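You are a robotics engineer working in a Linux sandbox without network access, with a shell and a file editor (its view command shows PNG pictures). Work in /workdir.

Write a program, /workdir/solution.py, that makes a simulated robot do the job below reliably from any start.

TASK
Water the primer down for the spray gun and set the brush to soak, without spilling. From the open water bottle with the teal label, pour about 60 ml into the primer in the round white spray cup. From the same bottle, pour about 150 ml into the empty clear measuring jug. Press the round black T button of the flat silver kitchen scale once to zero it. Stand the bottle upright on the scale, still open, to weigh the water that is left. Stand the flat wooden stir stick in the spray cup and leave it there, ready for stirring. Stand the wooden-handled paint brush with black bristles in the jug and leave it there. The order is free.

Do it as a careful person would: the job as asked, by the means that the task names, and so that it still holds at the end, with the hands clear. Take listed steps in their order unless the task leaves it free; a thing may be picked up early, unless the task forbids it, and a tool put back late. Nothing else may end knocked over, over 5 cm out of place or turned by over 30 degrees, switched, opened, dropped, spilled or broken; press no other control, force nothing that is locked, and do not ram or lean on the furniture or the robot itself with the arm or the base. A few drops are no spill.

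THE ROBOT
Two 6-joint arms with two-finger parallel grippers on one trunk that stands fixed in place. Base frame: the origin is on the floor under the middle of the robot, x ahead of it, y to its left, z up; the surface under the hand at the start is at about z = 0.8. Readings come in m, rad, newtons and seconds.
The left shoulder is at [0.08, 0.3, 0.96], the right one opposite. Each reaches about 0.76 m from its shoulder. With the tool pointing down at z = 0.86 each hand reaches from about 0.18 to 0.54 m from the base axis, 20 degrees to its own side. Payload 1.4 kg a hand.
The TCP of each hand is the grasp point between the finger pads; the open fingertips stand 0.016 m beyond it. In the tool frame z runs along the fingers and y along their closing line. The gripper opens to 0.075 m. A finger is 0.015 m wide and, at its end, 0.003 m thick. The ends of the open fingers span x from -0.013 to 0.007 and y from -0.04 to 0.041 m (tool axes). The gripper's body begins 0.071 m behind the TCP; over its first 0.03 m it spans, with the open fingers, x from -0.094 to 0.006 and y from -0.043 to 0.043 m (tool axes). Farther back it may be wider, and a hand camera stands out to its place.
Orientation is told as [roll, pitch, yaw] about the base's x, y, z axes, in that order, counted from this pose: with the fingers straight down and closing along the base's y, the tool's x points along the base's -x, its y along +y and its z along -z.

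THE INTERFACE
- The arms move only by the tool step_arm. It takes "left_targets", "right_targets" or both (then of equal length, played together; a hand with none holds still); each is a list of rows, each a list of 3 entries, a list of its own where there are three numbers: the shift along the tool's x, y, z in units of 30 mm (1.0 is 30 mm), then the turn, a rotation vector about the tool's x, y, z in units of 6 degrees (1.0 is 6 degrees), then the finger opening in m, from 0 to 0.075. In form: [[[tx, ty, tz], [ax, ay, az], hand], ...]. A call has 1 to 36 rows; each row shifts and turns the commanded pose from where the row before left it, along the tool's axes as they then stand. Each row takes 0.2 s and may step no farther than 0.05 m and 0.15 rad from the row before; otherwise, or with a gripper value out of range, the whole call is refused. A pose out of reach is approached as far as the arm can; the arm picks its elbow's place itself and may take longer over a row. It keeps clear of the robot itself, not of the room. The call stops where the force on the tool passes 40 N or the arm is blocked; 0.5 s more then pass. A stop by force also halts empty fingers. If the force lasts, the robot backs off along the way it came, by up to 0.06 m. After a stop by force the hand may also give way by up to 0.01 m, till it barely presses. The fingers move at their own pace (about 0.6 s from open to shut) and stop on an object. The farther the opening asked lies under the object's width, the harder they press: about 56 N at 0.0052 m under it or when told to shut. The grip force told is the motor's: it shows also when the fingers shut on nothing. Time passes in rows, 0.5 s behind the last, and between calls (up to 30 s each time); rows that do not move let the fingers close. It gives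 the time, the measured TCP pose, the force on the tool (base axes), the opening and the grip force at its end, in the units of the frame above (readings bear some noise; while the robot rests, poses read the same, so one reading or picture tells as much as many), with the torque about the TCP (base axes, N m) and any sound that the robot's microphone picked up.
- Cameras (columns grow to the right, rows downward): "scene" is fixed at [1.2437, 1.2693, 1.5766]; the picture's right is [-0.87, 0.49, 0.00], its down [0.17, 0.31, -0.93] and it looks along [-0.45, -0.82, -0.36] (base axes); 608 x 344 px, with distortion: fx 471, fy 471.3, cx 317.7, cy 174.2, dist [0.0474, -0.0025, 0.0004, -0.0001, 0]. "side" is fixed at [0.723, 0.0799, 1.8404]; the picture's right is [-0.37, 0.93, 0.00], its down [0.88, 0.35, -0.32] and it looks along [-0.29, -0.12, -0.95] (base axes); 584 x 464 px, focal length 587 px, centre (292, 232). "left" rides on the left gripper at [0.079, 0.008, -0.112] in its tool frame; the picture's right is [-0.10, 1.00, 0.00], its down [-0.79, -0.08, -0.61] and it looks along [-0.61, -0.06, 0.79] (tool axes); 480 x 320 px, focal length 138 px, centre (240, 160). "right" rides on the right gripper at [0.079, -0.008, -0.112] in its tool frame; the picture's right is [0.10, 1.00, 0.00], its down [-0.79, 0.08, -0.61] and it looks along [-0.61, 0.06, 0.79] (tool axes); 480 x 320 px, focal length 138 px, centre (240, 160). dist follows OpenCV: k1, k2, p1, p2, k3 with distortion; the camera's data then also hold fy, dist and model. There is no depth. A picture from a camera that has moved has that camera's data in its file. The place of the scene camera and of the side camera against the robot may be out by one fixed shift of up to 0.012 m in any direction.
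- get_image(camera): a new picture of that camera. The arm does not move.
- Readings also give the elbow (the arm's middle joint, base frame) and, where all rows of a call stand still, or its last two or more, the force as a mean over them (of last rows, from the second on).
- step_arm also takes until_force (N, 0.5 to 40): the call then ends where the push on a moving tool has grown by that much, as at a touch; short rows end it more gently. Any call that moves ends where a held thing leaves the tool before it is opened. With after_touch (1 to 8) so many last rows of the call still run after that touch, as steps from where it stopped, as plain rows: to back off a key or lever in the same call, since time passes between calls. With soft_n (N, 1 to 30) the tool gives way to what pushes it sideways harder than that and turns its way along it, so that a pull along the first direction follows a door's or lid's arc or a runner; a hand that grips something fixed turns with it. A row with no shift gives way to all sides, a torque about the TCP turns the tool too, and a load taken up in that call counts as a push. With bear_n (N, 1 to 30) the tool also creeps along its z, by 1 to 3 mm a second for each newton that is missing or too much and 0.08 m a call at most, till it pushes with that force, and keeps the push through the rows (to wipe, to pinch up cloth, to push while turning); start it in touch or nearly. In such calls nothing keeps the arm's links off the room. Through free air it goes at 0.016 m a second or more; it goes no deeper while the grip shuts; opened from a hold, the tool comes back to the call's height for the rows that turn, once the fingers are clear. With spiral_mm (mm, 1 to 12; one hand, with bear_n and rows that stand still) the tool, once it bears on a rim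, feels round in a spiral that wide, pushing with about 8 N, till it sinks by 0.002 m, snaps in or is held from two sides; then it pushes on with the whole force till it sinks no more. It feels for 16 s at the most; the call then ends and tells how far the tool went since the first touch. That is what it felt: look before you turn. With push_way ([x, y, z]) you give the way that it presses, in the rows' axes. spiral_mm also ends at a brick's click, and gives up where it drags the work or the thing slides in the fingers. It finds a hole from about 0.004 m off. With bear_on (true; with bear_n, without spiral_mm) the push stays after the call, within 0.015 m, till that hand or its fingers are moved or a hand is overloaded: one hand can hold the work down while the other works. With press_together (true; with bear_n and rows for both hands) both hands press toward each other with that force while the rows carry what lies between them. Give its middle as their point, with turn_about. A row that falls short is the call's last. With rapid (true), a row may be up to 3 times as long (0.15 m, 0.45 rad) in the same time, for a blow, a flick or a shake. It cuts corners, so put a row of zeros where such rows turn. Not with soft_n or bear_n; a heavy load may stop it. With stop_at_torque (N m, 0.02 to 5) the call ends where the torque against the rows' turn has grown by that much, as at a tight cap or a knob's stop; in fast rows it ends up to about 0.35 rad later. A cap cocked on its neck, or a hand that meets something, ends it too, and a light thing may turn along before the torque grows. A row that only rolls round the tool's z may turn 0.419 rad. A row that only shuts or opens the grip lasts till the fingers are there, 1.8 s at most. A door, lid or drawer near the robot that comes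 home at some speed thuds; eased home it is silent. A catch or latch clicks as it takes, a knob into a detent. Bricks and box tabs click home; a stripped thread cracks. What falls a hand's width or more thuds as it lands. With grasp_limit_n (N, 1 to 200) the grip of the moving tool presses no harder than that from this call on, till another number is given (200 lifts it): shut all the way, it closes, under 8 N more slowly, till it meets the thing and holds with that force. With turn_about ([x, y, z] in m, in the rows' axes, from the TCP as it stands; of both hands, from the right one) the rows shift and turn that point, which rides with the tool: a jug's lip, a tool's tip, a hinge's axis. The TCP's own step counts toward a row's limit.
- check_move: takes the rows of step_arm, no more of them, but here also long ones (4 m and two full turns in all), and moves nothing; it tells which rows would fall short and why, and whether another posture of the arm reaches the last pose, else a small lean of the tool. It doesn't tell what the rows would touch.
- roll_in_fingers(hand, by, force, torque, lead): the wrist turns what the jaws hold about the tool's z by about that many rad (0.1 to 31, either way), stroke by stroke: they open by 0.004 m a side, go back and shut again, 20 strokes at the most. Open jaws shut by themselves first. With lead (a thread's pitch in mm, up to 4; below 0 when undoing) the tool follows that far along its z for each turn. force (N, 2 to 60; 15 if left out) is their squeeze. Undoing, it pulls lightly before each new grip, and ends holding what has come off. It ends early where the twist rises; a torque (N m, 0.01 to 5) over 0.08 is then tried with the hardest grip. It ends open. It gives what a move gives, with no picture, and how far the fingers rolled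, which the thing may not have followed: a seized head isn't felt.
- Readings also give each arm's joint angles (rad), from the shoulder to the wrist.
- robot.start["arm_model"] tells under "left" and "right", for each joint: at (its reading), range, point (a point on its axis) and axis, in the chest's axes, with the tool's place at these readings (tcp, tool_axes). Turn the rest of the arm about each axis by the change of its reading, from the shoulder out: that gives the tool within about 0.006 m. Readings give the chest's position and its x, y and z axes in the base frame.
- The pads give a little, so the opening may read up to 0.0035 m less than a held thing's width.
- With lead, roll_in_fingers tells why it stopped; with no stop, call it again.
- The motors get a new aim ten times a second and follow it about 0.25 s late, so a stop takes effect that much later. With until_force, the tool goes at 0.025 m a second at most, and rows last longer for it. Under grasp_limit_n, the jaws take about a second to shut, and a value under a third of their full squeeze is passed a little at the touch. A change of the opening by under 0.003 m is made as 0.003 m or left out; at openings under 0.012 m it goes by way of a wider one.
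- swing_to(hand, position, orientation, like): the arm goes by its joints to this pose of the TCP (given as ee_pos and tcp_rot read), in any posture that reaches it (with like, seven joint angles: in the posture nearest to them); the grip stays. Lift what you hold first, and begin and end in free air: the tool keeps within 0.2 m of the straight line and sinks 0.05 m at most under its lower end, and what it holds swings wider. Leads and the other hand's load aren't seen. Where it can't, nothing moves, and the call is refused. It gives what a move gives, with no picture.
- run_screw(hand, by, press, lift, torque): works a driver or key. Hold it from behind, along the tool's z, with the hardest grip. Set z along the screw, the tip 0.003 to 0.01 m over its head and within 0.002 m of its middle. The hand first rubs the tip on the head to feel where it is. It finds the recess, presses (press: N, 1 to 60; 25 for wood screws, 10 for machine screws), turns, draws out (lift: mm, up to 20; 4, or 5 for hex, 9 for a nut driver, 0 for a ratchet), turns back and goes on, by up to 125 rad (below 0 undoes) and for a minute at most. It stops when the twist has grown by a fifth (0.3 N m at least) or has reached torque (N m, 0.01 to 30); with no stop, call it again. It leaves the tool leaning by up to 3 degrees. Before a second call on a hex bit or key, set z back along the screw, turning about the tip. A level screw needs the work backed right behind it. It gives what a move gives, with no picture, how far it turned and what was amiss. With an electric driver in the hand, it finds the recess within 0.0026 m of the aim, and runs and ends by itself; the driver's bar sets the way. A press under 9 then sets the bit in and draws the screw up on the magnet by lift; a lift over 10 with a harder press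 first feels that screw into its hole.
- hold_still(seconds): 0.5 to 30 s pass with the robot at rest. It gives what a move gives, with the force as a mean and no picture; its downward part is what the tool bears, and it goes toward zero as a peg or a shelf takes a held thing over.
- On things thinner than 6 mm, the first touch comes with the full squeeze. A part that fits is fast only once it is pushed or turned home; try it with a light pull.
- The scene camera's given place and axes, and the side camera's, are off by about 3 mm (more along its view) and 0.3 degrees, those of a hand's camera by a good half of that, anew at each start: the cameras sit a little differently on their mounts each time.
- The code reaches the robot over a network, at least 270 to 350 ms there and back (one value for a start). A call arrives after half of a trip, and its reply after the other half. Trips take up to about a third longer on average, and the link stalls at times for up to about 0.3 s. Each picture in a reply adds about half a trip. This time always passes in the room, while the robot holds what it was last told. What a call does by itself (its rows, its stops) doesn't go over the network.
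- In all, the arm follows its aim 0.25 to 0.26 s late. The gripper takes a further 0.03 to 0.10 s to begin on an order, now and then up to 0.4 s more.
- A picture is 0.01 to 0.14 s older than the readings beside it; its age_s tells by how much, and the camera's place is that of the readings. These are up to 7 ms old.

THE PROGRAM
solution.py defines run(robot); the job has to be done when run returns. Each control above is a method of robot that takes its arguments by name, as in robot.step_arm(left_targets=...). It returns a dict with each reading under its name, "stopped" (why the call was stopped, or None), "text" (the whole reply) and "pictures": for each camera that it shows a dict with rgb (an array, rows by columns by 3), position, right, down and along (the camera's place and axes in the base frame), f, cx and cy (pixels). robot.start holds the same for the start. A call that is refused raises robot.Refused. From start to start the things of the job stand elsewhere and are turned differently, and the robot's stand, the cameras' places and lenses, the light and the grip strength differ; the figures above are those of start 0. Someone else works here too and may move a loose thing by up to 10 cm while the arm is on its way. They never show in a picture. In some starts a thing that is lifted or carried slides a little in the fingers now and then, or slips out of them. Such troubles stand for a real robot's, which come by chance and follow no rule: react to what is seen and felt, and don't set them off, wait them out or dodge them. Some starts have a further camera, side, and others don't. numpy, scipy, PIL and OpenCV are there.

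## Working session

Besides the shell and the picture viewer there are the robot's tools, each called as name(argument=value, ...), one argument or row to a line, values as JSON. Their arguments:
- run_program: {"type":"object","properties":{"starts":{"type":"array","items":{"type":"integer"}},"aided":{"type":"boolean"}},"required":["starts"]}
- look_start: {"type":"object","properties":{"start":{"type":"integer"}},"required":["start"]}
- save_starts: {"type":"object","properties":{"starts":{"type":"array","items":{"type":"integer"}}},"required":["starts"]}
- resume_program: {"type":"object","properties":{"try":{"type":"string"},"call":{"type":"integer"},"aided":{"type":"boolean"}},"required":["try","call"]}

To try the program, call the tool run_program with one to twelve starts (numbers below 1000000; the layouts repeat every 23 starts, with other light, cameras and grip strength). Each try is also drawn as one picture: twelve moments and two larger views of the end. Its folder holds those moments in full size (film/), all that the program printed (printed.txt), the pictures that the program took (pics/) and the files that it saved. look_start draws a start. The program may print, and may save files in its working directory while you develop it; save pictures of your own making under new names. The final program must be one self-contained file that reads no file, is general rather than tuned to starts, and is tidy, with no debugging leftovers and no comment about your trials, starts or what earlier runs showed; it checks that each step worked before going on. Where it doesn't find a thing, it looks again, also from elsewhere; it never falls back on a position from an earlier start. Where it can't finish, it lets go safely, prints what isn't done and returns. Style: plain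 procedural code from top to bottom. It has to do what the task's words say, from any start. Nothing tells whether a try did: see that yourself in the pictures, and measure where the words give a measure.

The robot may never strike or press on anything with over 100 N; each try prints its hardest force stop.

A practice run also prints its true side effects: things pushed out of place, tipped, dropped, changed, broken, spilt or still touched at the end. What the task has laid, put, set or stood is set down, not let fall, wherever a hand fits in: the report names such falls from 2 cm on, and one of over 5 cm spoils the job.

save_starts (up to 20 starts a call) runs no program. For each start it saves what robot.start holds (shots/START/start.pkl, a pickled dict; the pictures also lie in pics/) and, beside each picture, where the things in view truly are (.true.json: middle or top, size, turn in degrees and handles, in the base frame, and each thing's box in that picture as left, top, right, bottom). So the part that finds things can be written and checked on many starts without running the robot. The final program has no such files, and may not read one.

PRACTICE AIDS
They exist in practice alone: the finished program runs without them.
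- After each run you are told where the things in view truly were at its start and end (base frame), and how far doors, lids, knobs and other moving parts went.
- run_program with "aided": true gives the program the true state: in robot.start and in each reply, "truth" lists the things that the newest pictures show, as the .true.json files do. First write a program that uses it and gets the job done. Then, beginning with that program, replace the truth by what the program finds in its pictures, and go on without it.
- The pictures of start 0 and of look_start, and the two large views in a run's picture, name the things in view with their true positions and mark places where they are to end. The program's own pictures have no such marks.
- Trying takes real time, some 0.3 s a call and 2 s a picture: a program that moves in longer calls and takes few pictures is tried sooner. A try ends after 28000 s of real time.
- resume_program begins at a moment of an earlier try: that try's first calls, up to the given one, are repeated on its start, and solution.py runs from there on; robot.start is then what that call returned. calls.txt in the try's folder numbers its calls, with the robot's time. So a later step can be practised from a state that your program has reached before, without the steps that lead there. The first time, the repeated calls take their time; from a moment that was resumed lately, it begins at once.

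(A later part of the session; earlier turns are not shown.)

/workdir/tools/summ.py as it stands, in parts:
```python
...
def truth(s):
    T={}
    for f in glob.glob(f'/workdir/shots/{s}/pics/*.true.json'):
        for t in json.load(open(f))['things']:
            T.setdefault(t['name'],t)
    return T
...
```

View /workdir/v/a.png

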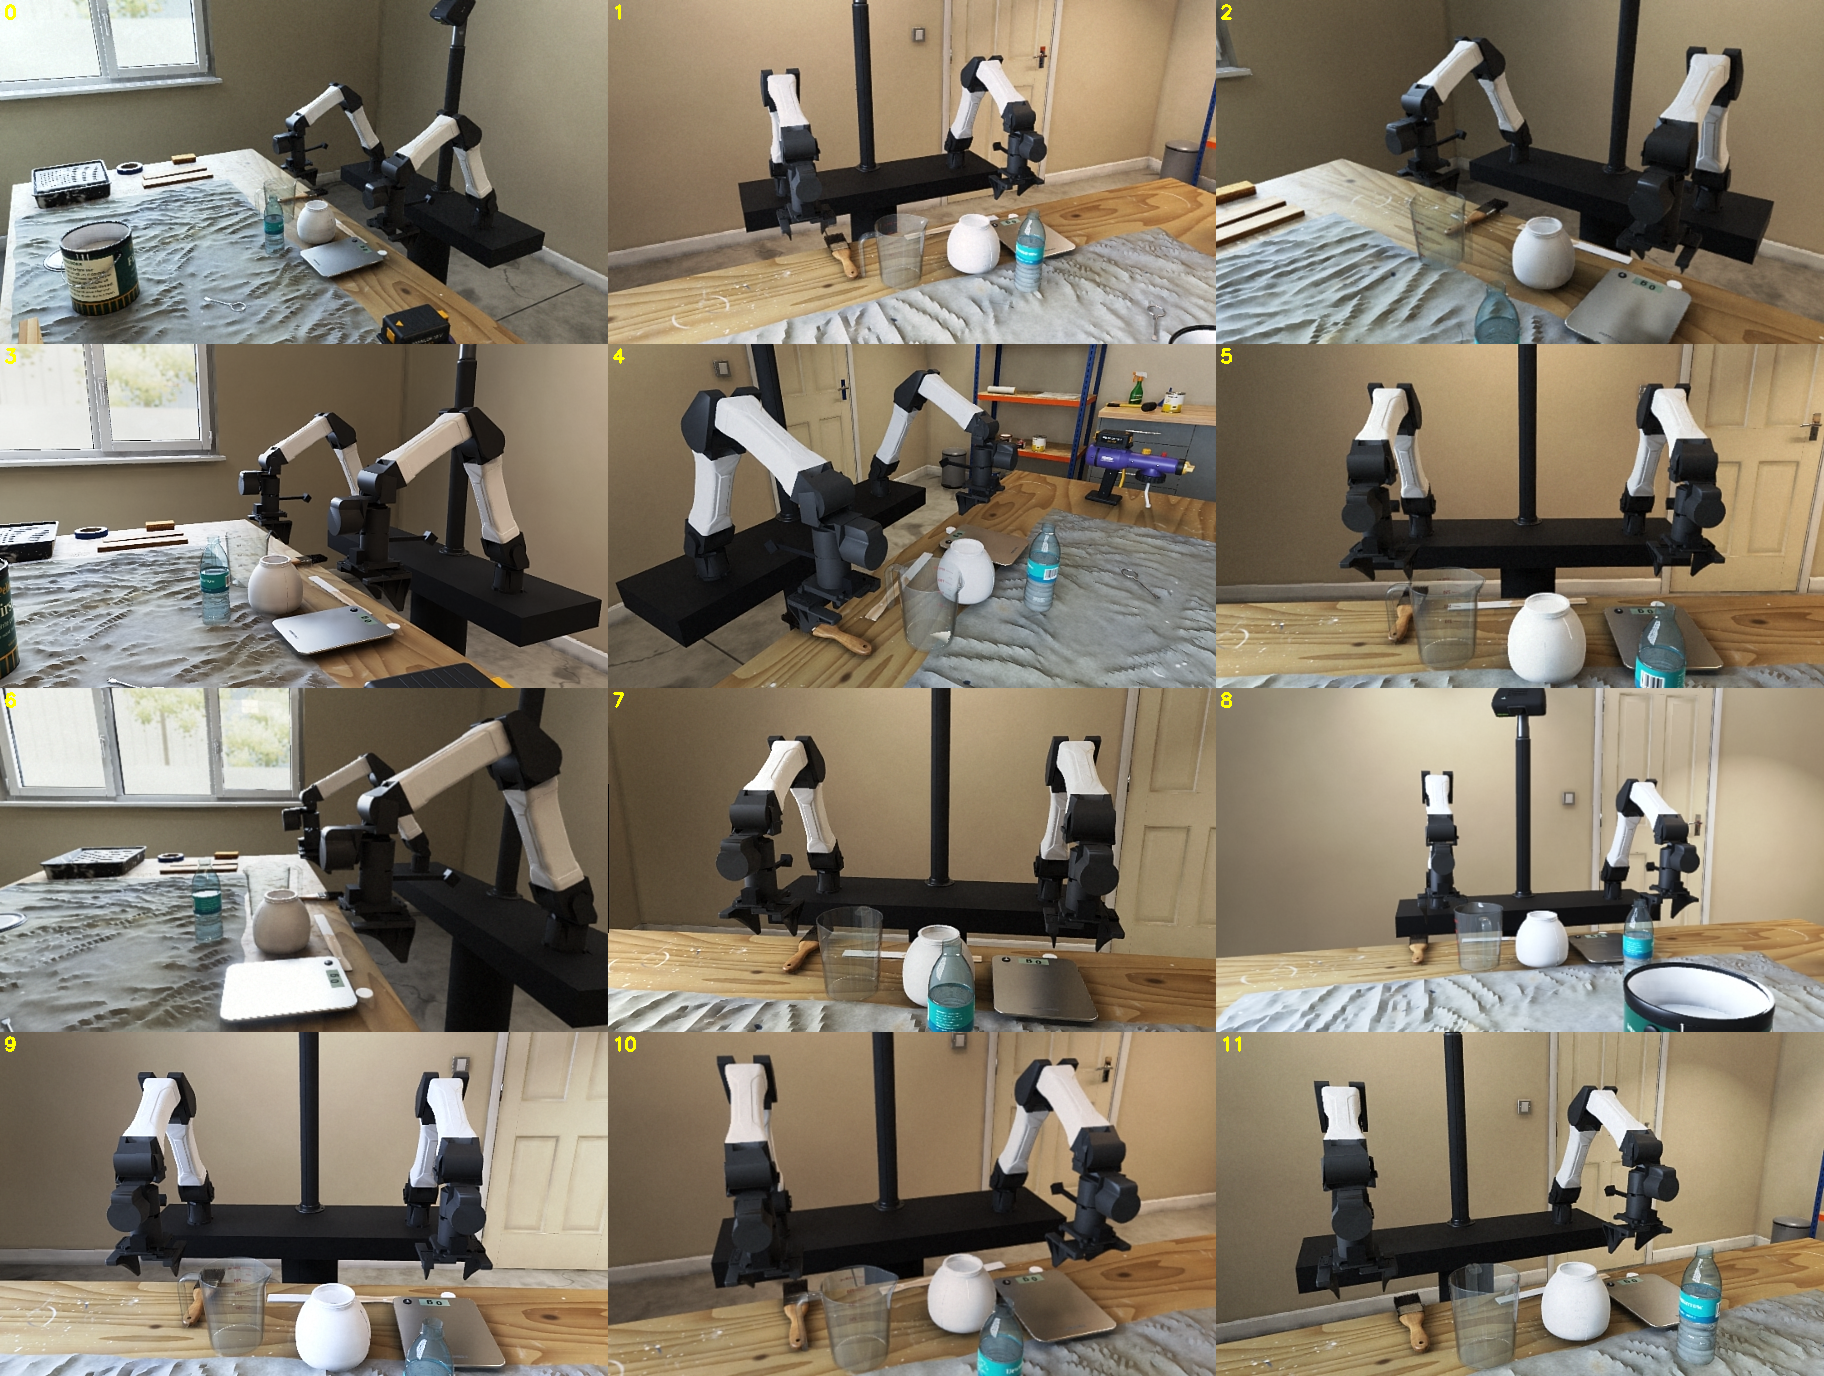

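View /workdir/v/b.png

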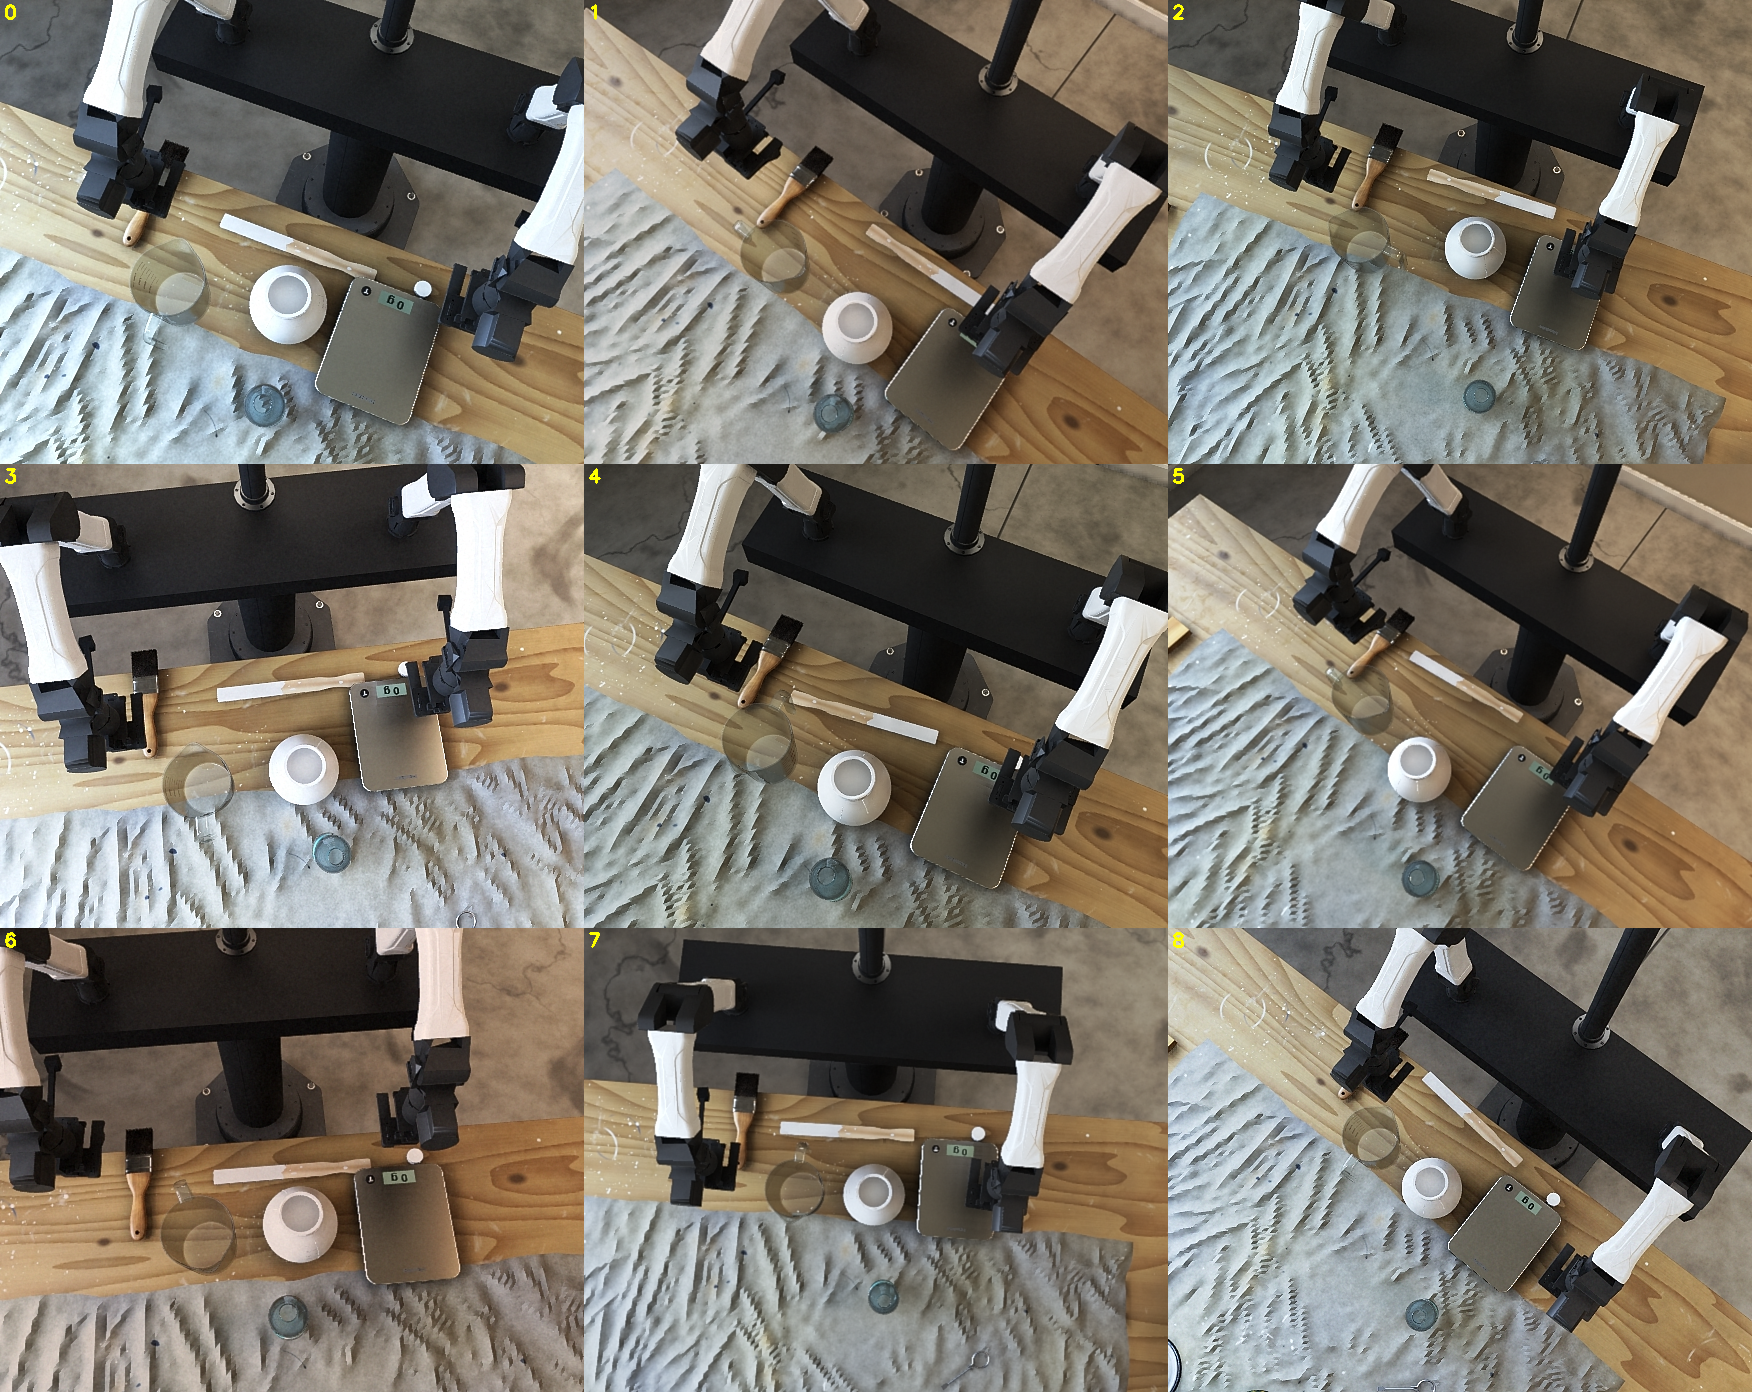

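View /workdir/v/c.png

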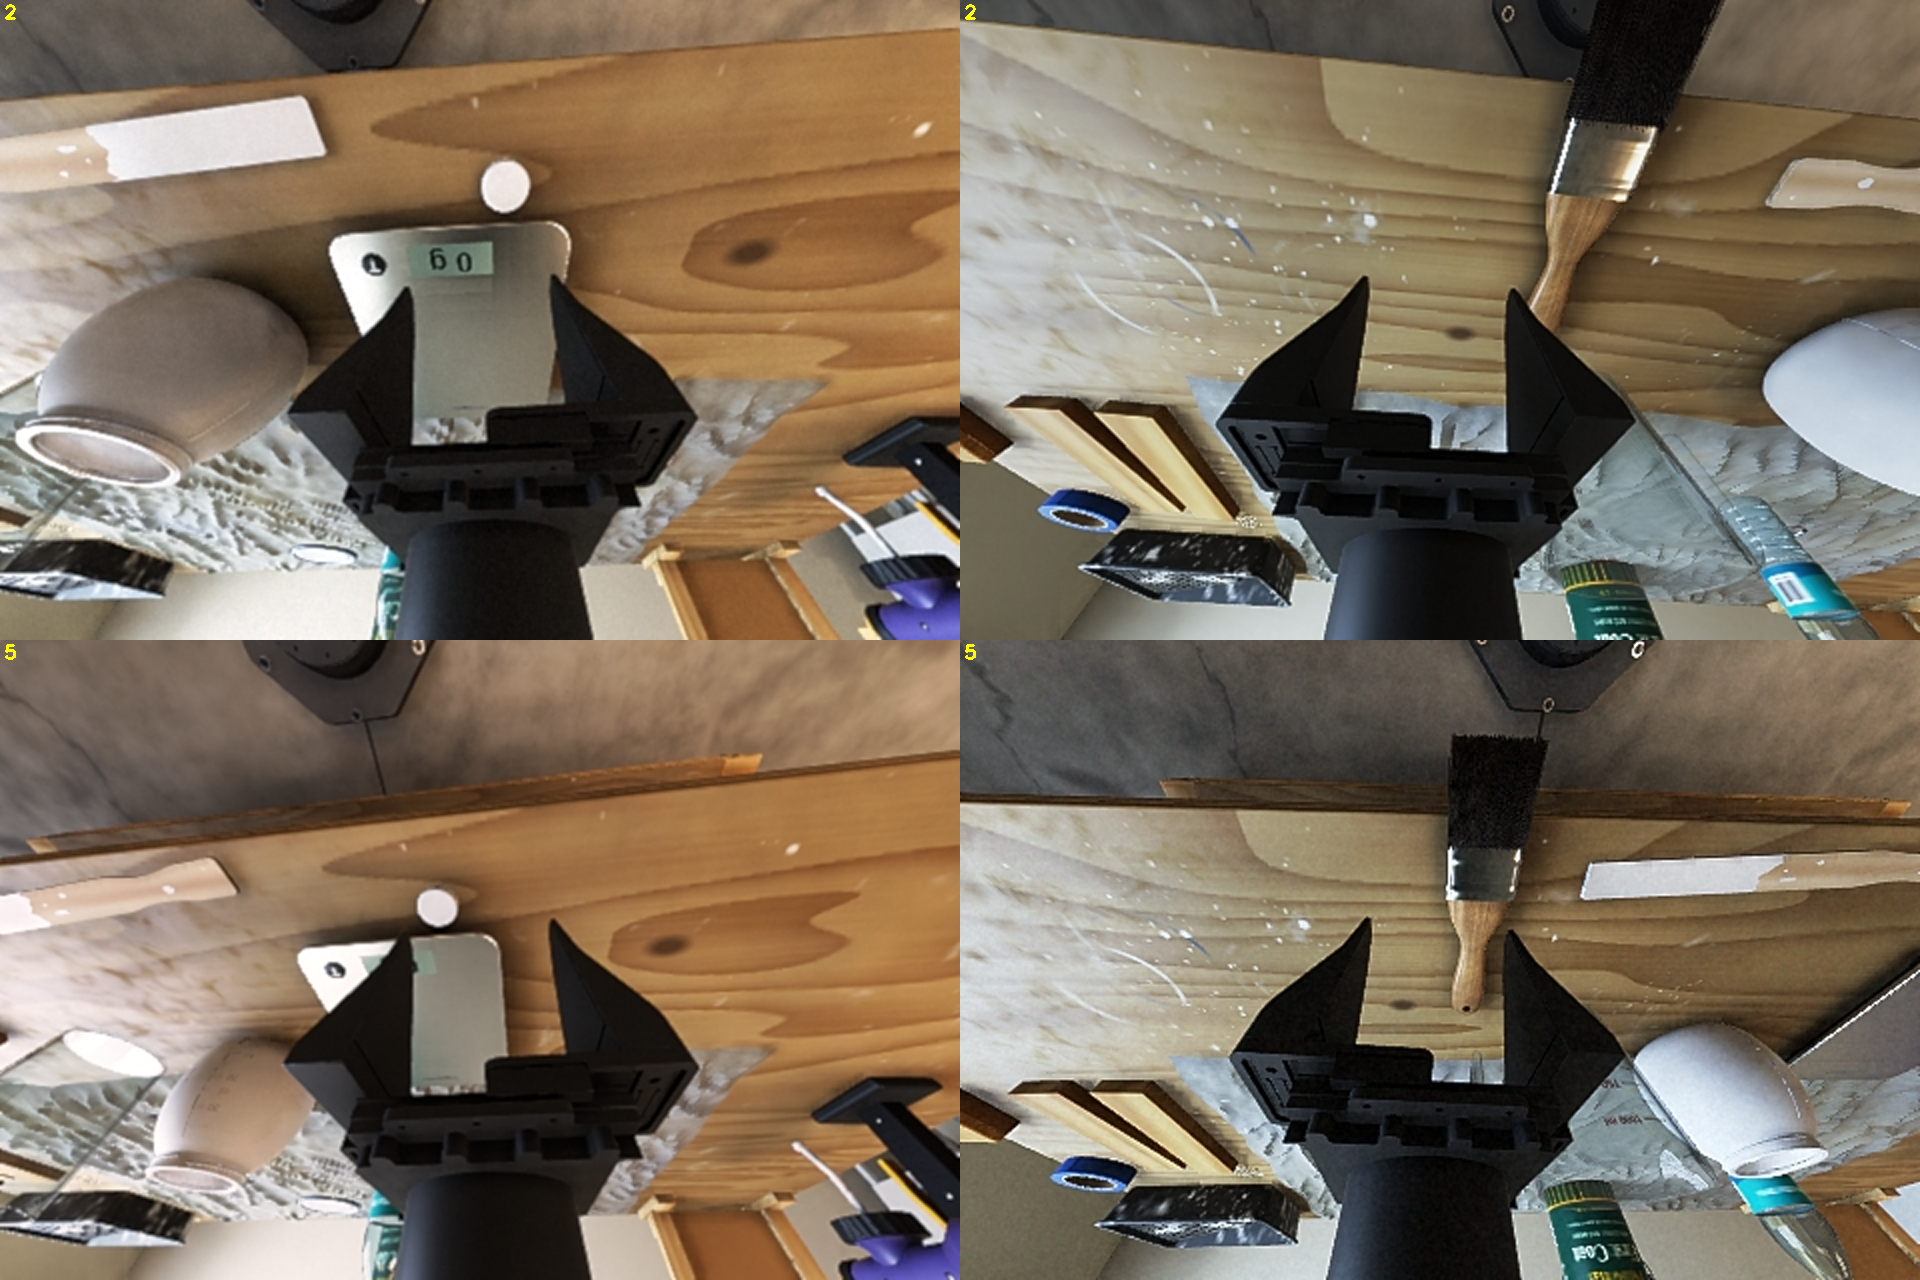

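```bash
cd /workdir; cat > solution.py <<'E'
import numpy as np, pickle, os, sys, time
def run(robot):
    print(os.getcwd(), sys.version, os.listdir('.'), [m for m in dir(robot) if not m.startswith('__')])
    print(robot.start.keys()); print(robot.start.get('truth'))
    log=[]
    def show(r):
        print(r['text']); print(list(r.keys()), list(r.get('pictures',{}).keys())); log.append(r)
    r=robot.step_arm(left_targets=[[[0,0,-1],[0,0,0],0.075]]*5); show(r)
    r=robot.step_arm(left_targets=[[[0,0,0],[0,0,0],0.075]]*3); show(r)
    r=robot.step_arm(left_targets=[[[0,0,0],[0,0,0],0.075]]*3); show(r)
    r=robot.step_arm(left_targets=[[[0,0,0],[0,-1,0],0.075]]*5); show(r)
    r=robot.get_image(camera='left'); show(r); print(r.get('truth'))
    r=robot.check_move(left_targets=[[[0,0,10],[0,0,0],0.075],[[-10,0,0],[0,0,0],0.075]]); show(r)
    r=robot.hold_still(seconds=1); show(r)
    r=robot.swing_to(hand='right',position=[0.45,-0.3,1.05],orientation=[0,-1.0,0]); show(r)
    r=robot.get_image(camera='right'); show(r)
    pickle.dump(log,open('log.pkl','wb'))
E
```

```text
(no output)
```

run_program(
  starts=[0],
  aided=true,
)

```text
start 0: the program ran to its end; ended at 11 s after 9 calls; force stops 0; side effects: none; picture: runs/003_start0/film.png
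truly, at the start (base frame, m): kitchen scale tare button middle [0.454, 0.125, 0.819], slid to -0.0 (shut 0.0, open 0.002); water bottle middle [0.704, 0.036, 0.9], turned -119.0 degrees; spray cup middle [0.532, 0.006, 0.859], turned -175.0 degrees; measuring jug middle [0.599, -0.176, 0.873], turned 6.0 degrees; kitchen scale pan top [0.558, 0.18, 0.818], turned -90.0 degrees; stir stick middle [0.42, -0.02, 0.802], turned -90.0 degrees; paint brush middle [0.419, -0.315, 0.808], turned -180.0 degrees; water bottle cap middle [0.41, 0.22, 0.805], turned -90.0 degrees; kitchen scale middle [0.54, 0.18, 0.809], turned -90.0 degrees
truly, at the end (base frame, m): kitchen scale tare button middle [0.454, 0.125, 0.819], slid to -0.0 (shut 0.0, open 0.002); water bottle middle [0.704, 0.036, 0.9], turned -119.0 degrees; spray cup middle [0.532, 0.006, 0.859], turned -175.0 degrees; measuring jug middle [0.599, -0.176, 0.873], turned 6.0 degrees; kitchen scale pan top [0.558, 0.18, 0.818], turned -90.0 degrees; stir stick middle [0.42, -0.02, 0.802], turned -90.0 degrees; paint brush middle [0.419, -0.315, 0.808], turned -180.0 degrees; water bottle cap middle [0.41, 0.22, 0.805], turned -90.0 degrees; kitchen scale middle [0.54, 0.18, 0.809], turned -90.0 degrees
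truly, parts that move: kitchen scale tare button slides from 0 (shut) to 2 (open) mm: -0 at the start, -0 to -0 on the way, -0 at the end
ed; short by 0.158 m and 0.0 rad; no clear posture reaches the last pose from here)
['stopped', 'text', 'left hand would fall short', 'truth', 'pictures'] []
t: 8.8
left_ee_pos: [0.3984, 0.3002, 1.0099]
left_tcp_rot: [0.007, -0.527, -0.009]
left_contact_force: [2.5, -0.6, 2.3]
left_mean force: [3.0, -0.72, 2.11]
left_torque: [0.0, -0.01, 0.03]
left_opening: 0.0749
left_gripper_force: 0.1
left_joint angles: [0.002, -0.061, 0.0, 1.808, 0.867, 1.576, -0.005]
left_elbow: [0.064, 0.2999, 1.224]
right_ee_pos: [0.3991, -0.2986, 0.8845]
right_tcp_rot: [0.005, -0.009, 0.005]
right_contact_force: [-0.6, -0.6, 0.2]
right_mean force: [0.09, 0.15, 0.0]
right_torque: [-0.01, -0.02, 0.0]
right_opening: 0.0749
right_gripper_force: 0.0
right_joint angles: [0.002, 0.468, 0.0, 1.627, 1.038, 1.566, -0.003]
right_elbow: [0.1989, -0.2999, 1.1959]
chest position: [0.0001, -0.0, 0.96]
chest axes: [[1.0, 0.0, 0.0], [0.0, 1.0, 0.0], [0.0, 0.0, 1.0]]
['stopped', 'text', 't', 'left_ee_pos', 'left_tcp_rot', 'left_contact_force', 'left_mean force', 'left_torque', 'left_opening', 'left_gripper_force', 'left_joint angles', 'left_elbow', 'right_ee_pos', 'right_tcp_rot', 'right_contact_force', 'right_mean force', 'right_torque', 'right_opening', 'right_gripper_force', 'right_joint angles', 'right_elbow', 'chest position', 'chest axes', 'truth', 'pictures'] []
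t: 10.2
left_ee_pos: [0.3983, 0.3002, 1.0098]
left_tcp_rot: [0.007, -0.527, -0.009]
left_contact_force: [3.4, -0.7, 1.7]
left_torque: [0.02, 0.01, 0.05]
left_opening: 0.0749
left_gripper_force: 0.0
left_joint angles: [0.002, -0.061, 0.0, 1.808, 0.867, 1.576, -0.005]
left_elbow: [0.064, 0.2999, 1.224]
right_ee_pos: [0.4499, -0.3001, 1.0525]
right_tcp_rot: [0.007, -0.999, -0.005]
right_contact_force: [-1.5, 0.8, -0.1]
right_torque: [0.01, -0.05, -0.02]
right_opening: 0.0749
right_gripper_force: 0.0
right_joint angles: [-0.002, -0.23, 0.0, 2.032, 0.344, 1.567, 0.002]
right_elbow: [0.0201, -0.3001, 1.2169]
chest position: [0.0, -0.0, 0.96]
chest axes: [[1.0, -0.0001, 0.0], [0.0001, 1.0, 0.0], [0.0, 0.0, 1.0]]
['stopped', 'text', 't', 'left_ee_pos', 'left_tcp_rot', 'left_contact_force', 'left_torque', 'left_opening', 'left_gripper_force', 'left_joint angles', 'left_elbow', 'right_ee_pos', 'right_tcp_rot', 'right_contact_force', 'right_torque', 'right_opening', 'right_gripper_force', 'right_joint angles', 'right_elbow', 'chest position', 'chest axes', 'truth', 'pictures'] []
taken
['stopped', 'text', 'taken', 'truth', 'pictures'] ['right']
```

```bash
cd /workdir; ls -R runs/003_start0 | head -40; cat runs/003_start0/calls.txt | cut -c1-200; grep -v "^right\|^chest\|elbow\|^\['stopped" runs/003_start0/printed.txt | cut -c1-1500 | head -70
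```

```text
runs/003_start0:
calls.txt
film
film.png
log.pkl
pics
printed.txt
solution.py

runs/003_start0/film:
00_0s.png
01_0s.png
02_0s.png
03_6s.png
04_6s.png
05_6s.png
06_6s.png
07_6s.png
08_6s.png
09_11s.png
10_11s.png
11_11s.png

runs/003_start0/pics:
000_left.json
000_left.png
000_right.json
000_right.png
000_scene.json
000_scene.png
000_side.json
000_side.png
006_left.json
006_left.png
010_right.json
010_right.png
1 1.7 s step_arm
2 3.1 s step_arm
3 4.5 s step_arm
4 6.3 s step_arm
5 6.5 s get_image
6 7.0 s check_move
7 8.8 s hold_still
8 10.2 s swing_to
9 10.5 s get_image
/workdir/runs/003_start0 3.13.15 (main, Aug  5 2026, 12:25:43) [GCC 15.3.0] ['.link', 'solution.py', 'printed.txt', 'pics'] ['Refused', '_answer', '_n', 'start']
[{'name': 'kitchen scale tare button', 'centre': [0.454, 0.125, 0.819], 'handles': [[0.454, 0.125, 0.82]], 'moves': 'slides', 'axis': [0.0, 0.0, -1.0], 'now': -0.0, 'shut_open': [0.0, 0.002]}, {'name': 'water bottle', 'centre': [0.704, 0.036, 0.9], 'size': [0.062, 0.062, 0.199], 'yaw': -119.0, 'tilt': 0, 'foot_top_z': [0.8, 0.999]}, {'name': 'spray cup', 'centre': [0.532, 0.006, 0.859], 'size': [0.131, 0.131, 0.119], 'yaw': -175.0, 'tilt': 0, 'foot_top_z': [0.8, 0.919]}, {'name': 'measuring jug', 'centre': [0.599, -0.176, 0.873], 'size': [0.173, 0.12, 0.145], 'yaw': 6.0, 'tilt': 0, 'foot_top_z': [0.8, 0.946], 'handles': [[0.678, -0.167, 0.88]]}, {'name': 'kitchen scale pan', 'top': [0.558, 0.18, 0.818], 'size': [0.146, 0.14], 'yaw': -90.0}, {'name': 'stir stick', 'centre': [0.42, -0.02, 0.802], 'size': [0.305, 0.028, 0.004], 'yaw': -90.0, 'tilt': 0, 'foot_top_z': [0.8, 0.803]}, {'name': 'paint brush', 'centre': [0.419, -0.315, 0.808], 'size': [0.22, 0.051, 0.017], 'yaw': -180.0, 'tilt': 0, 'foot_top_z': [0.8, 0.817], 'handles': [[0.483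, -0.315, 0.808]]}, {'name': 'water bottle cap', 'centre': [0.41, 0.22, 0.805], 'size': [0.03, 0.03, 0.01], 'yaw': -90.0, 'tilt': 0, 'foot_top_z': [0.8, 0.81]}, {'name': 'kitchen scale', 'centre': [0.54, 0.18, 0.809], 'size': [0.17, 0.22, 0.018], 'yaw': -90.0, 'tilt': 0, 'foot_top_z': [0.8, 0.818]}]
t: 1.7
left_ee_pos: [0.3981, 0.2997, 1.012]
left_tcp_rot: [0.005, -0.015, -0.011]
left_contact_force: [-4.0, -0.3, -1.7]
left_torque: [-0.02, -0.02, 0.03]
left_opening: 0.0749
left_gripper_force: 0.0
left_joint angles: [0.005, 0.438, 0.0, 1.157, 1.531, 1.576, -0.005]
left hand out of reach, approached as far as the arm can: row 5 (row 5: joint 4 at its end (1 is at the shoulder); short by 0.026 m and 0.0 rad)
left joints allow a turn about the tool's z of: [2.094, -2.094]
t: 3.1
left_ee_pos: [0.3982, 0.2997, 1.012]
left_tcp_rot: [0.005, -0.015, -0.011]
left_contact_force: [-5.7, 0.3, -1.4]
left_mean force: [-5.35, -0.32, -2.23]
left_torque: [0.0, -0.04, 0.02]
left_opening: 0.0749
left_gripper_force: 0.1
left_joint angles: [0.005, 0.438, 0.0, 1.157, 1.531, 1.576, -0.005]
left joints allow a turn about the tool's z of: [2.094, -2.094]
t: 4.5
left_ee_pos: [0.3982, 0.2997, 1.012]
left_tcp_rot: [0.005, -0.015, -0.011]
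left_contact_force: [-4.3, 0.5, -1.9]
left_mean force: [-4.71, -0.19, -2.16]
left_torque: [0.0, -0.03, 0.02]
left_opening: 0.0749
left_gripper_force: 0.1
left_joint angles: [0.003, 0.438, 0.0, 1.157, 1.531, 1.576, -0.005]
left joints allow a turn about the tool's z of: [2.094, -2.094]
t: 6.3
left_ee_pos: [0.3985, 0.3001, 1.01]
left_tcp_rot: [0.007, -0.527, -0.009]
left_contact_force: [4.2, -0.2, 2.8]
left_torque: [0.02, 0.07, 0.05]
left_opening: 0.0749
left_gripper_force: 0.1
left_joint angles: [0.002, -0.061, 0.0, 1.808, 0.867, 1.576, -0.005]
left joints allow a turn about the tool's z of: [2.094, -2.094]
taken
[{'name': 'kitchen scale tare button', 'centre': [0.454, 0.125, 0.819], 'handles': [[0.454, 0.125, 0.82]], 'moves': 'slides', 'axis': [0.0, 0.0, -1.0], 'now': -0.0, 'shut_open': [0.0, 0.002]}, {'name': 'water bottle', 'centre': [0.704, 0.036, 0.9], 'size': [0.062, 0.062, 0.199], 'yaw': -119.0, 'tilt': 0, 'foot_top_z': [0.8, 0.999]}, {'name': 'spray cup', 'centre': [0.532, 0.006, 0.859], 'size': [0.131, 0.131, 0.119], 'yaw': -175.0, 'tilt': 0, 'foot_top_z': [0.8, 0.919]}, {'name': 'measuring jug', 'centre': [0.599, -0.176, 0.873], 'size': [0.173, 0.12, 0.145], 'yaw': 6.0, 'tilt': 0, 'foot_top_z': [0.8, 0.946], 'handles': [[0.678, -0.167, 0.88]]}, {'name': 'kitchen scale pan', 'top': [0.558, 0.18, 0.818], 'size': [0.146, 0.14], 'yaw': -90.0}, {'name': 'stir stick', 'centre': [0.42, -0.02, 0.802], 'size': [0.305, 0.028, 0.004], 'yaw': -90.0, 'tilt': 0, 'foot_top_z': [0.8, 0.803]}, {'name': 'paint brush', 'centre': [0.419, -0.315, 0.808], 'size': [0.22, 0.051, 0.017], 'yaw': -180.0, 'tilt': 0, 'foot_top_z': [0.8, 0.817], 'handles': [[0.483, -0.315, 0.808]]}, {'name': 'water bottle cap', 'centre': [0.41, 0.22, 0.805], 'size': [0.03, 0.03, 0.01], 'yaw': -90.0, 'tilt':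 0, 'foot_top_z': [0.8, 0.81]}, {'name': 'kitchen scale', 'centre': [0.54, 0.18, 0.809], 'size': [0.17, 0.22, 0.018], 'yaw': -90.0, 'tilt': 0, 'foot_top_z': [0.8, 0.818]}]
left hand would fall short: row 2 (row 2: the arm is stretched; short by 0.158 m and 0.0 rad; no clear posture reaches the last pose from here)
t: 8.8
left_ee_pos: [0.3984, 0.3002, 1.0099]
left_tcp_rot: [0.007, -0.527, -0.009]
left_contact_force: [2.5, -0.6, 2.3]
left_mean force: [3.0, -0.72, 2.11]
left_torque: [0.0, -0.01, 0.03]
left_opening: 0.0749
left_gripper_force: 0.1
left_joint angles: [0.002, -0.061, 0.0, 1.808, 0.867, 1.576, -0.005]
t: 10.2
left_ee_pos: [0.3983, 0.3002, 1.0098]
left_tcp_rot: [0.007, -0.527, -0.009]
left_contact_force: [3.4, -0.7, 1.7]
left_torque: [0.02, 0.01, 0.05]
left_opening: 0.0749
left_gripper_force: 0.0
left_joint angles: [0.002, -0.061, 0.0, 1.808, 0.867, 1.576, -0.005]
taken
```

save_starts(
  starts=[101,202,303,404,505,606,707,808,909,1010,5011,12012,33013,54014,75015,196016,317017,538018,759019,980020],
)

```text
shots/101: start.pkl, pics/000_scene.true.json, pics/000_right.true.json, pics/000_left.true.json, pics/000_side.true.json
shots/202: start.pkl, pics/000_scene.true.json, pics/000_right.true.json, pics/000_left.true.json, pics/000_side.true.json
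shots/303: start.pkl, pics/000_scene.true.json, pics/000_right.true.json, pics/000_left.true.json, pics/000_side.true.json
shots/404: start.pkl, pics/000_scene.true.json, pics/000_right.true.json, pics/000_left.true.json, pics/000_side.true.json
shots/505: start.pkl, pics/000_scene.true.json, pics/000_right.true.json, pics/000_left.true.json, pics/000_side.true.json
shots/606: start.pkl, pics/000_scene.true.json, pics/000_right.true.json, pics/000_left.true.json, pics/000_side.true.json
shots/707: start.pkl, pics/000_scene.true.json, pics/000_right.true.json, pics/000_left.true.json, pics/000_side.true.json
shots/808: start.pkl, pics/000_scene.true.json, pics/000_right.true.json, pics/000_left.true.json, pics/000_side.true.json
shots/909: start.pkl, pics/000_scene.true.json, pics/000_right.true.json, pics/000_left.true.json, pics/000_side.true.json
shots/1010: start.pkl, pics/000_scene.true.json, pics/000_right.true.json, pics/000_left.true.json, pics/000_side.true.json
shots/5011: start.pkl, pics/000_scene.true.json, pics/000_right.true.json, pics/000_left.true.json, pics/000_side.true.json
shots/12012: start.pkl, pics/000_scene.true.json, pics/000_right.true.json, pics/000_left.true.json, pics/000_side.true.json
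shots/33013: start.pkl, pics/000_scene.true.json, pics/000_right.true.json, pics/000_left.true.json, pics/000_side.true.json
shots/54014: start.pkl, pics/000_scene.true.json, pics/000_right.true.json, pics/000_left.true.json, pics/000_side.true.json
shots/75015: start.pkl, pics/000_scene.true.json, pics/000_right.true.json, pics/000_left.true.json, pics/000_side.true.json
shots/196016: start.pkl, pics/000_scene.true.json, pics/000_right.true.json, pics/000_left.true.json, pics/000_side.true.json
shots/317017: start.pkl, pics/000_scene.true.json, pics/000_right.true.json, pics/000_left.true.json, pics/000_side.true.json
shots/538018: start.pkl, pics/000_scene.true.json, pics/000_right.true.json, pics/000_left.true.json, pics/000_side.true.json
shots/759019: start.pkl, pics/000_scene.true.json, pics/000_right.true.json, pics/000_left.true.json, pics/000_side.true.json
shots/980020: start.pkl, pics/000_scene.true.json, pics/000_right.true.json, pics/000_left.true.json, pics/000_side.true.json
```

save_starts(
  starts=[40,41,42,43,44,45,46,47,48,49,50,51,52,53,54,55,56,57,58,59],
)

```text
shots/40: start.pkl, pics/000_scene.true.json, pics/000_right.true.json, pics/000_left.true.json, pics/000_side.true.json
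shots/41: start.pkl, pics/000_scene.true.json, pics/000_right.true.json, pics/000_left.true.json, pics/000_side.true.json
shots/42: start.pkl, pics/000_scene.true.json, pics/000_right.true.json, pics/000_left.true.json, pics/000_side.true.json
shots/43: start.pkl, pics/000_scene.true.json, pics/000_right.true.json, pics/000_left.true.json, pics/000_side.true.json
shots/44: start.pkl, pics/000_scene.true.json, pics/000_right.true.json, pics/000_left.true.json, pics/000_side.true.json
shots/45: start.pkl, pics/000_scene.true.json, pics/000_right.true.json, pics/000_left.true.json, pics/000_side.true.json
shots/46: start.pkl, pics/000_scene.true.json, pics/000_right.true.json, pics/000_left.true.json, pics/000_side.true.json
shots/47: start.pkl, pics/000_scene.true.json, pics/000_right.true.json, pics/000_left.true.json, pics/000_side.true.json
shots/48: start.pkl, pics/000_scene.true.json, pics/000_right.true.json, pics/000_left.true.json, pics/000_side.true.json
shots/49: start.pkl, pics/000_scene.true.json, pics/000_right.true.json, pics/000_left.true.json, pics/000_side.true.json
shots/50: start.pkl, pics/000_scene.true.json, pics/000_right.true.json, pics/000_left.true.json, pics/000_side.true.json
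shots/51: start.pkl, pics/000_scene.true.json, pics/000_right.true.json, pics/000_left.true.json, pics/000_side.true.json
shots/52: start.pkl, pics/000_scene.true.json, pics/000_right.true.json, pics/000_left.true.json, pics/000_side.true.json
shots/53: start.pkl, pics/000_scene.true.json, pics/000_right.true.json, pics/000_left.true.json, pics/000_side.true.json
shots/54: start.pkl, pics/000_scene.true.json, pics/000_right.true.json, pics/000_left.true.json, pics/000_side.true.json
shots/55: start.pkl, pics/000_scene.true.json, pics/000_right.true.json, pics/000_left.true.json, pics/000_side.true.json
shots/56: start.pkl, pics/000_scene.true.json, pics/000_right.true.json, pics/000_left.true.json, pics/000_side.true.json
shots/57: start.pkl, pics/000_scene.true.json, pics/000_right.true.json, pics/000_left.true.json, pics/000_side.true.json
shots/58: start.pkl, pics/000_scene.true.json, pics/000_right.true.json, pics/000_left.true.json, pics/000_side.true.json
shots/59: start.pkl, pics/000_scene.true.json, pics/000_right.true.json, pics/000_left.true.json, pics/000_side.true.json
```

```bash
mkdir -p /workdir/dev; cd /workdir; cat > dev/kin.py <<'E'
import numpy as np, pickle, json, cv2
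from scipy.spatial.transform import Rotation as Rot
DOWN=np.diag([-1.,1.,-1.])
def rv(v): return Rot.from_rotvec(v).as_matrix()
def lg(R): return Rot.from_matrix(R).as_rotvec()
def pose(p,R):
    T=np.eye(4);T[:3,:3]=R;T[:3,3]=p;return T
def read_pose(r,h): return pose(r[h+'_ee_pos'],Rot.from_euler('xyz',r[h+'_tcp_rot']).as_matrix()@DOWN)
def rpy(R): return Rot.from_matrix(R@DOWN).as_euler('xyz')
def Rz(a): return rv([0,0,a])
def Ry(a): return rv([0,a,0])
def Rx(a): return rv([a,0,0])
def aim(yaw,pitch,roll=0):
    "tool z: heading yaw, pitch below horizon"
    return Rz(yaw)@Ry(pitch-np.pi/2)@DOWN@Rz(roll)
BASE={'left':np.array([.06,.3,.96]),'right':np.array([.06,-.3,.96])}
L1,L2,L3,R0,EOFF=.264,.2522,.0738,.02,.2402
WT=np.array([-.0427,0,-.167])
LO=np.array([-2.5,-1.536,.24,-1.536,-1.536,-2.059]);HI=np.array([2.5,2.059,3.054,1.536,1.536,2.059])
def ik(h,T):
    T=np.asarray(T);R=T[...,:3,:3];W=T[...,:3,3]+R@WT-BASE[h]
    a=np.arctan2(W[...,1],W[...,0]);c,s=np.cos(a),np.sin(a)
    loc=lambda v:(c*v[...,0]+s*v[...,1],-s*v[...,0]+c*v[...,1],v[...,2])
    zx,zy,zz=loc(R[...,:,2]);phi=np.arctan2(zx,zz)%(2*np.pi);side=np.arcsin(np.clip(zy,-1,1))
    phi=np.where(phi>5.2,phi-2*np.pi,phi)
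    xx,_,xz=loc(R[...,:,0]);yx,_,yz=loc(R[...,:,1])
    roll=np.arctan2(-(yx*np.cos(phi)-yz*np.sin(phi)),xx*np.cos(phi)-xz*np.sin(phi))
    r=np.hypot(W[...,0],W[...,1])-R0-L3*np.sin(phi);z=W[...,2]-L3*np.cos(phi)
    ce=(r*r+z*z-L1*L1-L2*L2)/(2*L1*L2)
    e=np.where(ce>1,-np.sqrt(2*np.abs(ce-1)),np.arccos(np.clip(ce,-1,1)));e0=np.maximum(e,0)
    q2=np.arctan2(r,z)-np.arctan2(L2*np.sin(e0),L1+L2*np.cos(e0));q3=e+EOFF
    return np.stack([a,q2,q3,phi-q2-e0-EOFF,side,roll],-1)
def fk(h,q):
    a,q2,q3,q4,side,roll=q;phi=q2+q3+q4;e=q2+q3-EOFF
    W=BASE[h]+Rz(a)@np.array([R0+L1*np.sin(q2)+L2*np.sin(e)+L3*np.sin(phi),0,L1*np.cos(q2)+L2*np.cos(e)+L3*np.cos(phi)])
    R=Rz(a)@Ry(phi)@Rx(-side)@Rz(roll)
    return pose(W-R@WT,R)
def margin(q): return np.minimum(q-LO,HI-q).min(-1)
def interp(A,B,s): return pose(A[:3,3]+s*(B[:3,3]-A[:3,3]),A[:3,:3]@rv(s*lg(A[:3,:3].T@B[:3,:3])))
def ease(n): 
    s=np.arange(1,n+1)/n; return s*s*(3-2*s)
def line(A,B,v=.03,w=.09):
    n=max(2,int(np.ceil(1.5*max(np.linalg.norm(B[:3,3]-A[:3,3])/v,np.linalg.norm(lg(A[:3,:3].T@B[:3,:3]))/w))))
    return [interp(A,B,s) for s in ease(n)]
def jline(h,A,B,v=.04,w=.12):
    qa,qb=ik(h,A),ik(h,B);n=2
    while True:
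        P=[A]+[fk(h,qa+s*(qb-qa)) for s in ease(n)];P[-1]=B
        m=max(max(np.linalg.norm(b[:3,3]-a[:3,3])/v,np.linalg.norm(lg(a[:3,:3].T@b[:3,:3]))/w) for a,b in zip(P,P[1:]))
        if m<=1: return P[1:]
        n=max(n+1,int(n*m))
class Rig:
    def __init__(s,robot):
        s.r=robot;s.last=robot.start;s.cmd={h:read_pose(robot.start,h) for h in BASE};s.grip={h:robot.start[h+'_opening'] for h in BASE};s.log=[];s.truth={}
        s.note(robot.start,'start')
    def note(s,r,tag):
        if 'left_ee_pos' in r: s.last=r
        for t in r.get('truth',[]): s.truth[t['name']]=t
        d=dict(r);d['tag']=tag;d['cmd']=dict(s.cmd);d['read']={k:v for k,v in s.last.items() if k not in('pictures','truth')};s.log.append(d)
        extra=[l for l in r['text'].split('\n') if not l.startswith(('t:','left_','right_','chest','left joints allow','right joints allow','taken'))]
        if extra: print('   !',extra)
        return r
    def now(s,h): return read_pose(s.last,h)
    def go(s,h,P,grip=None,**kw):
        if grip is not None: s.grip[h]=grip
        for i in range(0,len(P),36):
            rows=[];A=s.cmd[h]
            for B in P[i:i+36]:
                D=np.linalg.inv(A)@B;rows.append([(D[:3,3]/.03).tolist(),(np.degrees(lg(D[:3,:3]))/6).tolist(),min(.075,s.grip[h])]);A=B
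            r=s.r.step_arm(**{h+'_targets':rows},**kw);s.cmd[h]=A;s.note(r,'go')
            if r['stopped'] or 'out of reach' in r['text']:
                s.cmd[h]=s.now(h);break
        return r
    def lin(s,h,B,v=.03,w=.09,**kw): return s.go(h,line(s.cmd[h],B,v,w),**kw)
    def jnt(s,h,B,**kw): return s.go(h,jline(h,s.cmd[h],B),**kw)
    def hand(s,h,g,**kw): return s.go(h,[s.cmd[h]],grip=g,**kw)
    def pics(s,tag,*cams):
        return [s.note(s.r.get_image(camera=c),tag)['pictures'][c] for c in cams]
    def err(s,h,tag=''):
        N=s.now(h);C=s.cmd[h]
        print(tag,'t',s.last['t'],'read-cmd mm',((N[:3,3]-C[:3,3])*1e3).round(1),'deg',np.degrees(lg(N[:3,:3]@C[:3,:3].T)).round(1),'F',s.last[h+'_contact_force'],'op',s.last[h+'_opening'],s.last[h+'_gripper_force'])
    def save(s): pickle.dump(s.log,open('log.pkl','wb'))
def shift(T,d):
    T=T.copy();T[:3,3]+=d;return T
def along(T,d): return shift(T,T[:3,:3]@np.array(d,float))
if __name__=='__main__':
    for r in pickle.load(open('/workdir/runs/003_start0/log.pkl','rb')):
        if 'left_ee_pos' in r:
            for h in BASE:
                T=read_pose(r,h);q=ik(h,T);print(q.round(3),r[h+'_joint angles'],np.abs(fk(h,q)-T).max().round(6))
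    T=pose([.5,.1,1],aim(.3,.4,.5));print(fk('left',ik('left',T))-T)
E
python3 dev/kin.py | tail -8
cat > solution.py <<'E'
import sys; sys.path.insert(0,'/workdir/dev')
from kin import *
def run(robot):
    g=Rig(robot)
    try: main(g)
    finally: g.save()
def main(g):
    T=g.truth;b=np.array(T['water bottle']['centre']);pan=np.array(T['kitchen scale pan']['top']);cup=np.array(T['spray cup']['centre'])
    L,R='left','right'
    yaw=np.arctan2(b[1]-.3,b[0]-.06)-.2;pit=np.radians(25)
    G=pose([b[0],b[1],.915],aim(yaw,pit))
    print(ik(L,G))
    g.lin(L,shift(g.cmd[L],[0,0,.08]))
    g.jnt(L,shift(along(G,[0,0,-.1]),[0,0,.12]));g.err(L);g.pics('high',L,'side','scene')
    g.lin(L,along(G,[0,0,-.08]));g.err(L);g.pics('pre',L,'side','scene')
    g.lin(L,along(G,[0,0,-.045]));g.err(L);g.pics('pre2',L)
    g.lin(R,shift(g.cmd[R],[0,0,.08]))
    g.jnt(R,pose([.5,-.1,1.1],aim(np.radians(70),1.2)));g.err(R);g.pics('other',R)
E
```

```text
[-0.002 -0.066  1.814  0.867  0.003  0.006] [0.002, -0.061, 0.0, 1.808, 0.867, 1.576, -0.005] 0.0
[ 0.002  0.461  1.634  1.037  0.005 -0.003] [0.002, 0.468, 0.0, 1.627, 1.038, 1.566, -0.003] 0.0
[-0.002 -0.067  1.814  0.867  0.003  0.006] [0.002, -0.061, 0.0, 1.808, 0.867, 1.576, -0.005] 0.0
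[-3.000e-03 -2.360e-01  2.039e+00  3.400e-01  5.000e-03  1.000e-03] [-0.002, -0.23, 0.0, 2.032, 0.344, 1.567, 0.002] 0.0
[[-1.66533454e-16  4.71844785e-16  1.11022302e-16  0.00000000e+00]
 [ 0.00000000e+00  2.22044605e-16 -4.99600361e-16 -1.11022302e-16]
 [ 0.00000000e+00 -1.11022302e-16 -4.44089210e-16 -1.11022302e-16]
 [ 0.00000000e+00  0.00000000e+00  0.00000000e+00  0.00000000e+00]]
```

run_program(
  starts=[3],
  aided=true,
)

```text
start 3: the program did not end by itself; ended at 15 s after 12 calls; force stops 0; side effects: none; picture: runs/006_start3/film.png
truly, at the start (base frame, m): kitchen scale tare button middle [0.404, 0.175, 0.819], slid to -0.0 (shut 0.0, open 0.002); water bottle middle [0.697, 0.063, 0.9], turned 111.0 degrees; spray cup middle [0.543, 0.034, 0.86], turned -18.0 degrees; measuring jug middle [0.568, -0.154, 0.873], turned 2.0 degrees; kitchen scale pan top [0.508, 0.23, 0.818], turned -90.0 degrees; stir stick middle [0.37, 0.03, 0.802], turned -90.0 degrees; paint brush middle [0.369, -0.265, 0.808], turned -180.0 degrees; water bottle cap middle [0.36, 0.27, 0.805], turned -90.0 degrees; kitchen scale middle [0.49, 0.23, 0.809], turned -90.0 degrees
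truly, at the end (base frame, m): kitchen scale tare button middle [0.404, 0.175, 0.819], slid to -0.0 (shut 0.0, open 0.002); water bottle middle [0.697, 0.063, 0.9], turned 111.0 degrees; spray cup middle [0.543, 0.034, 0.86], turned -18.0 degrees; measuring jug middle [0.568, -0.154, 0.873], turned 2.0 degrees; kitchen scale pan top [0.508, 0.23, 0.818], turned -90.0 degrees; stir stick middle [0.37, 0.03, 0.802], turned -90.0 degrees; paint brush middle [0.369, -0.265, 0.808], turned -180.0 degrees; kitchen scale middle [0.49, 0.23, 0.809], turned -90.0 degrees; paint can key middle [0.884, 0.271, 0.803], turned -51.0 degrees; dust sheet middle [0.975, 0.0, 0.8], its own corners [[0.575, 0.62, 0.8], [0.575, -0.62, 0.8], [1.375, -0.62, 0.8], [1.375, 0.62, 0.8]], 100% lying open; water bottle cap middle [0.36, 0.27, 0.805], turned -90.0 degrees
truly, parts that move: kitchen scale tare button slides from 0 (shut) to 2 (open) mm: -0 at the start, -0 to -0 on the way, -0 at the end
[-0.30798515  0.96390863  1.0640677  -0.0088077  -0.22452702  0.10669658]
 t 5.6 read-cmd mm [-1.6  3.3  3. ] deg [ 0.1 -0.2  0.7] F [1.6, -0.2, 1.5] op 0.075 0.0
 t 9.4 read-cmd mm [1.  2.5 9.2] deg [-0.1 -0.8  0.3] F [1.9, 0.0, 1.0] op 0.075 0.1
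 t 12.3 read-cmd mm [-1.6  3.   4.2] deg [ 0.1 -0.7 -0. ] F [-8.4, 3.3, -0.1] op 0.075 0.1
```

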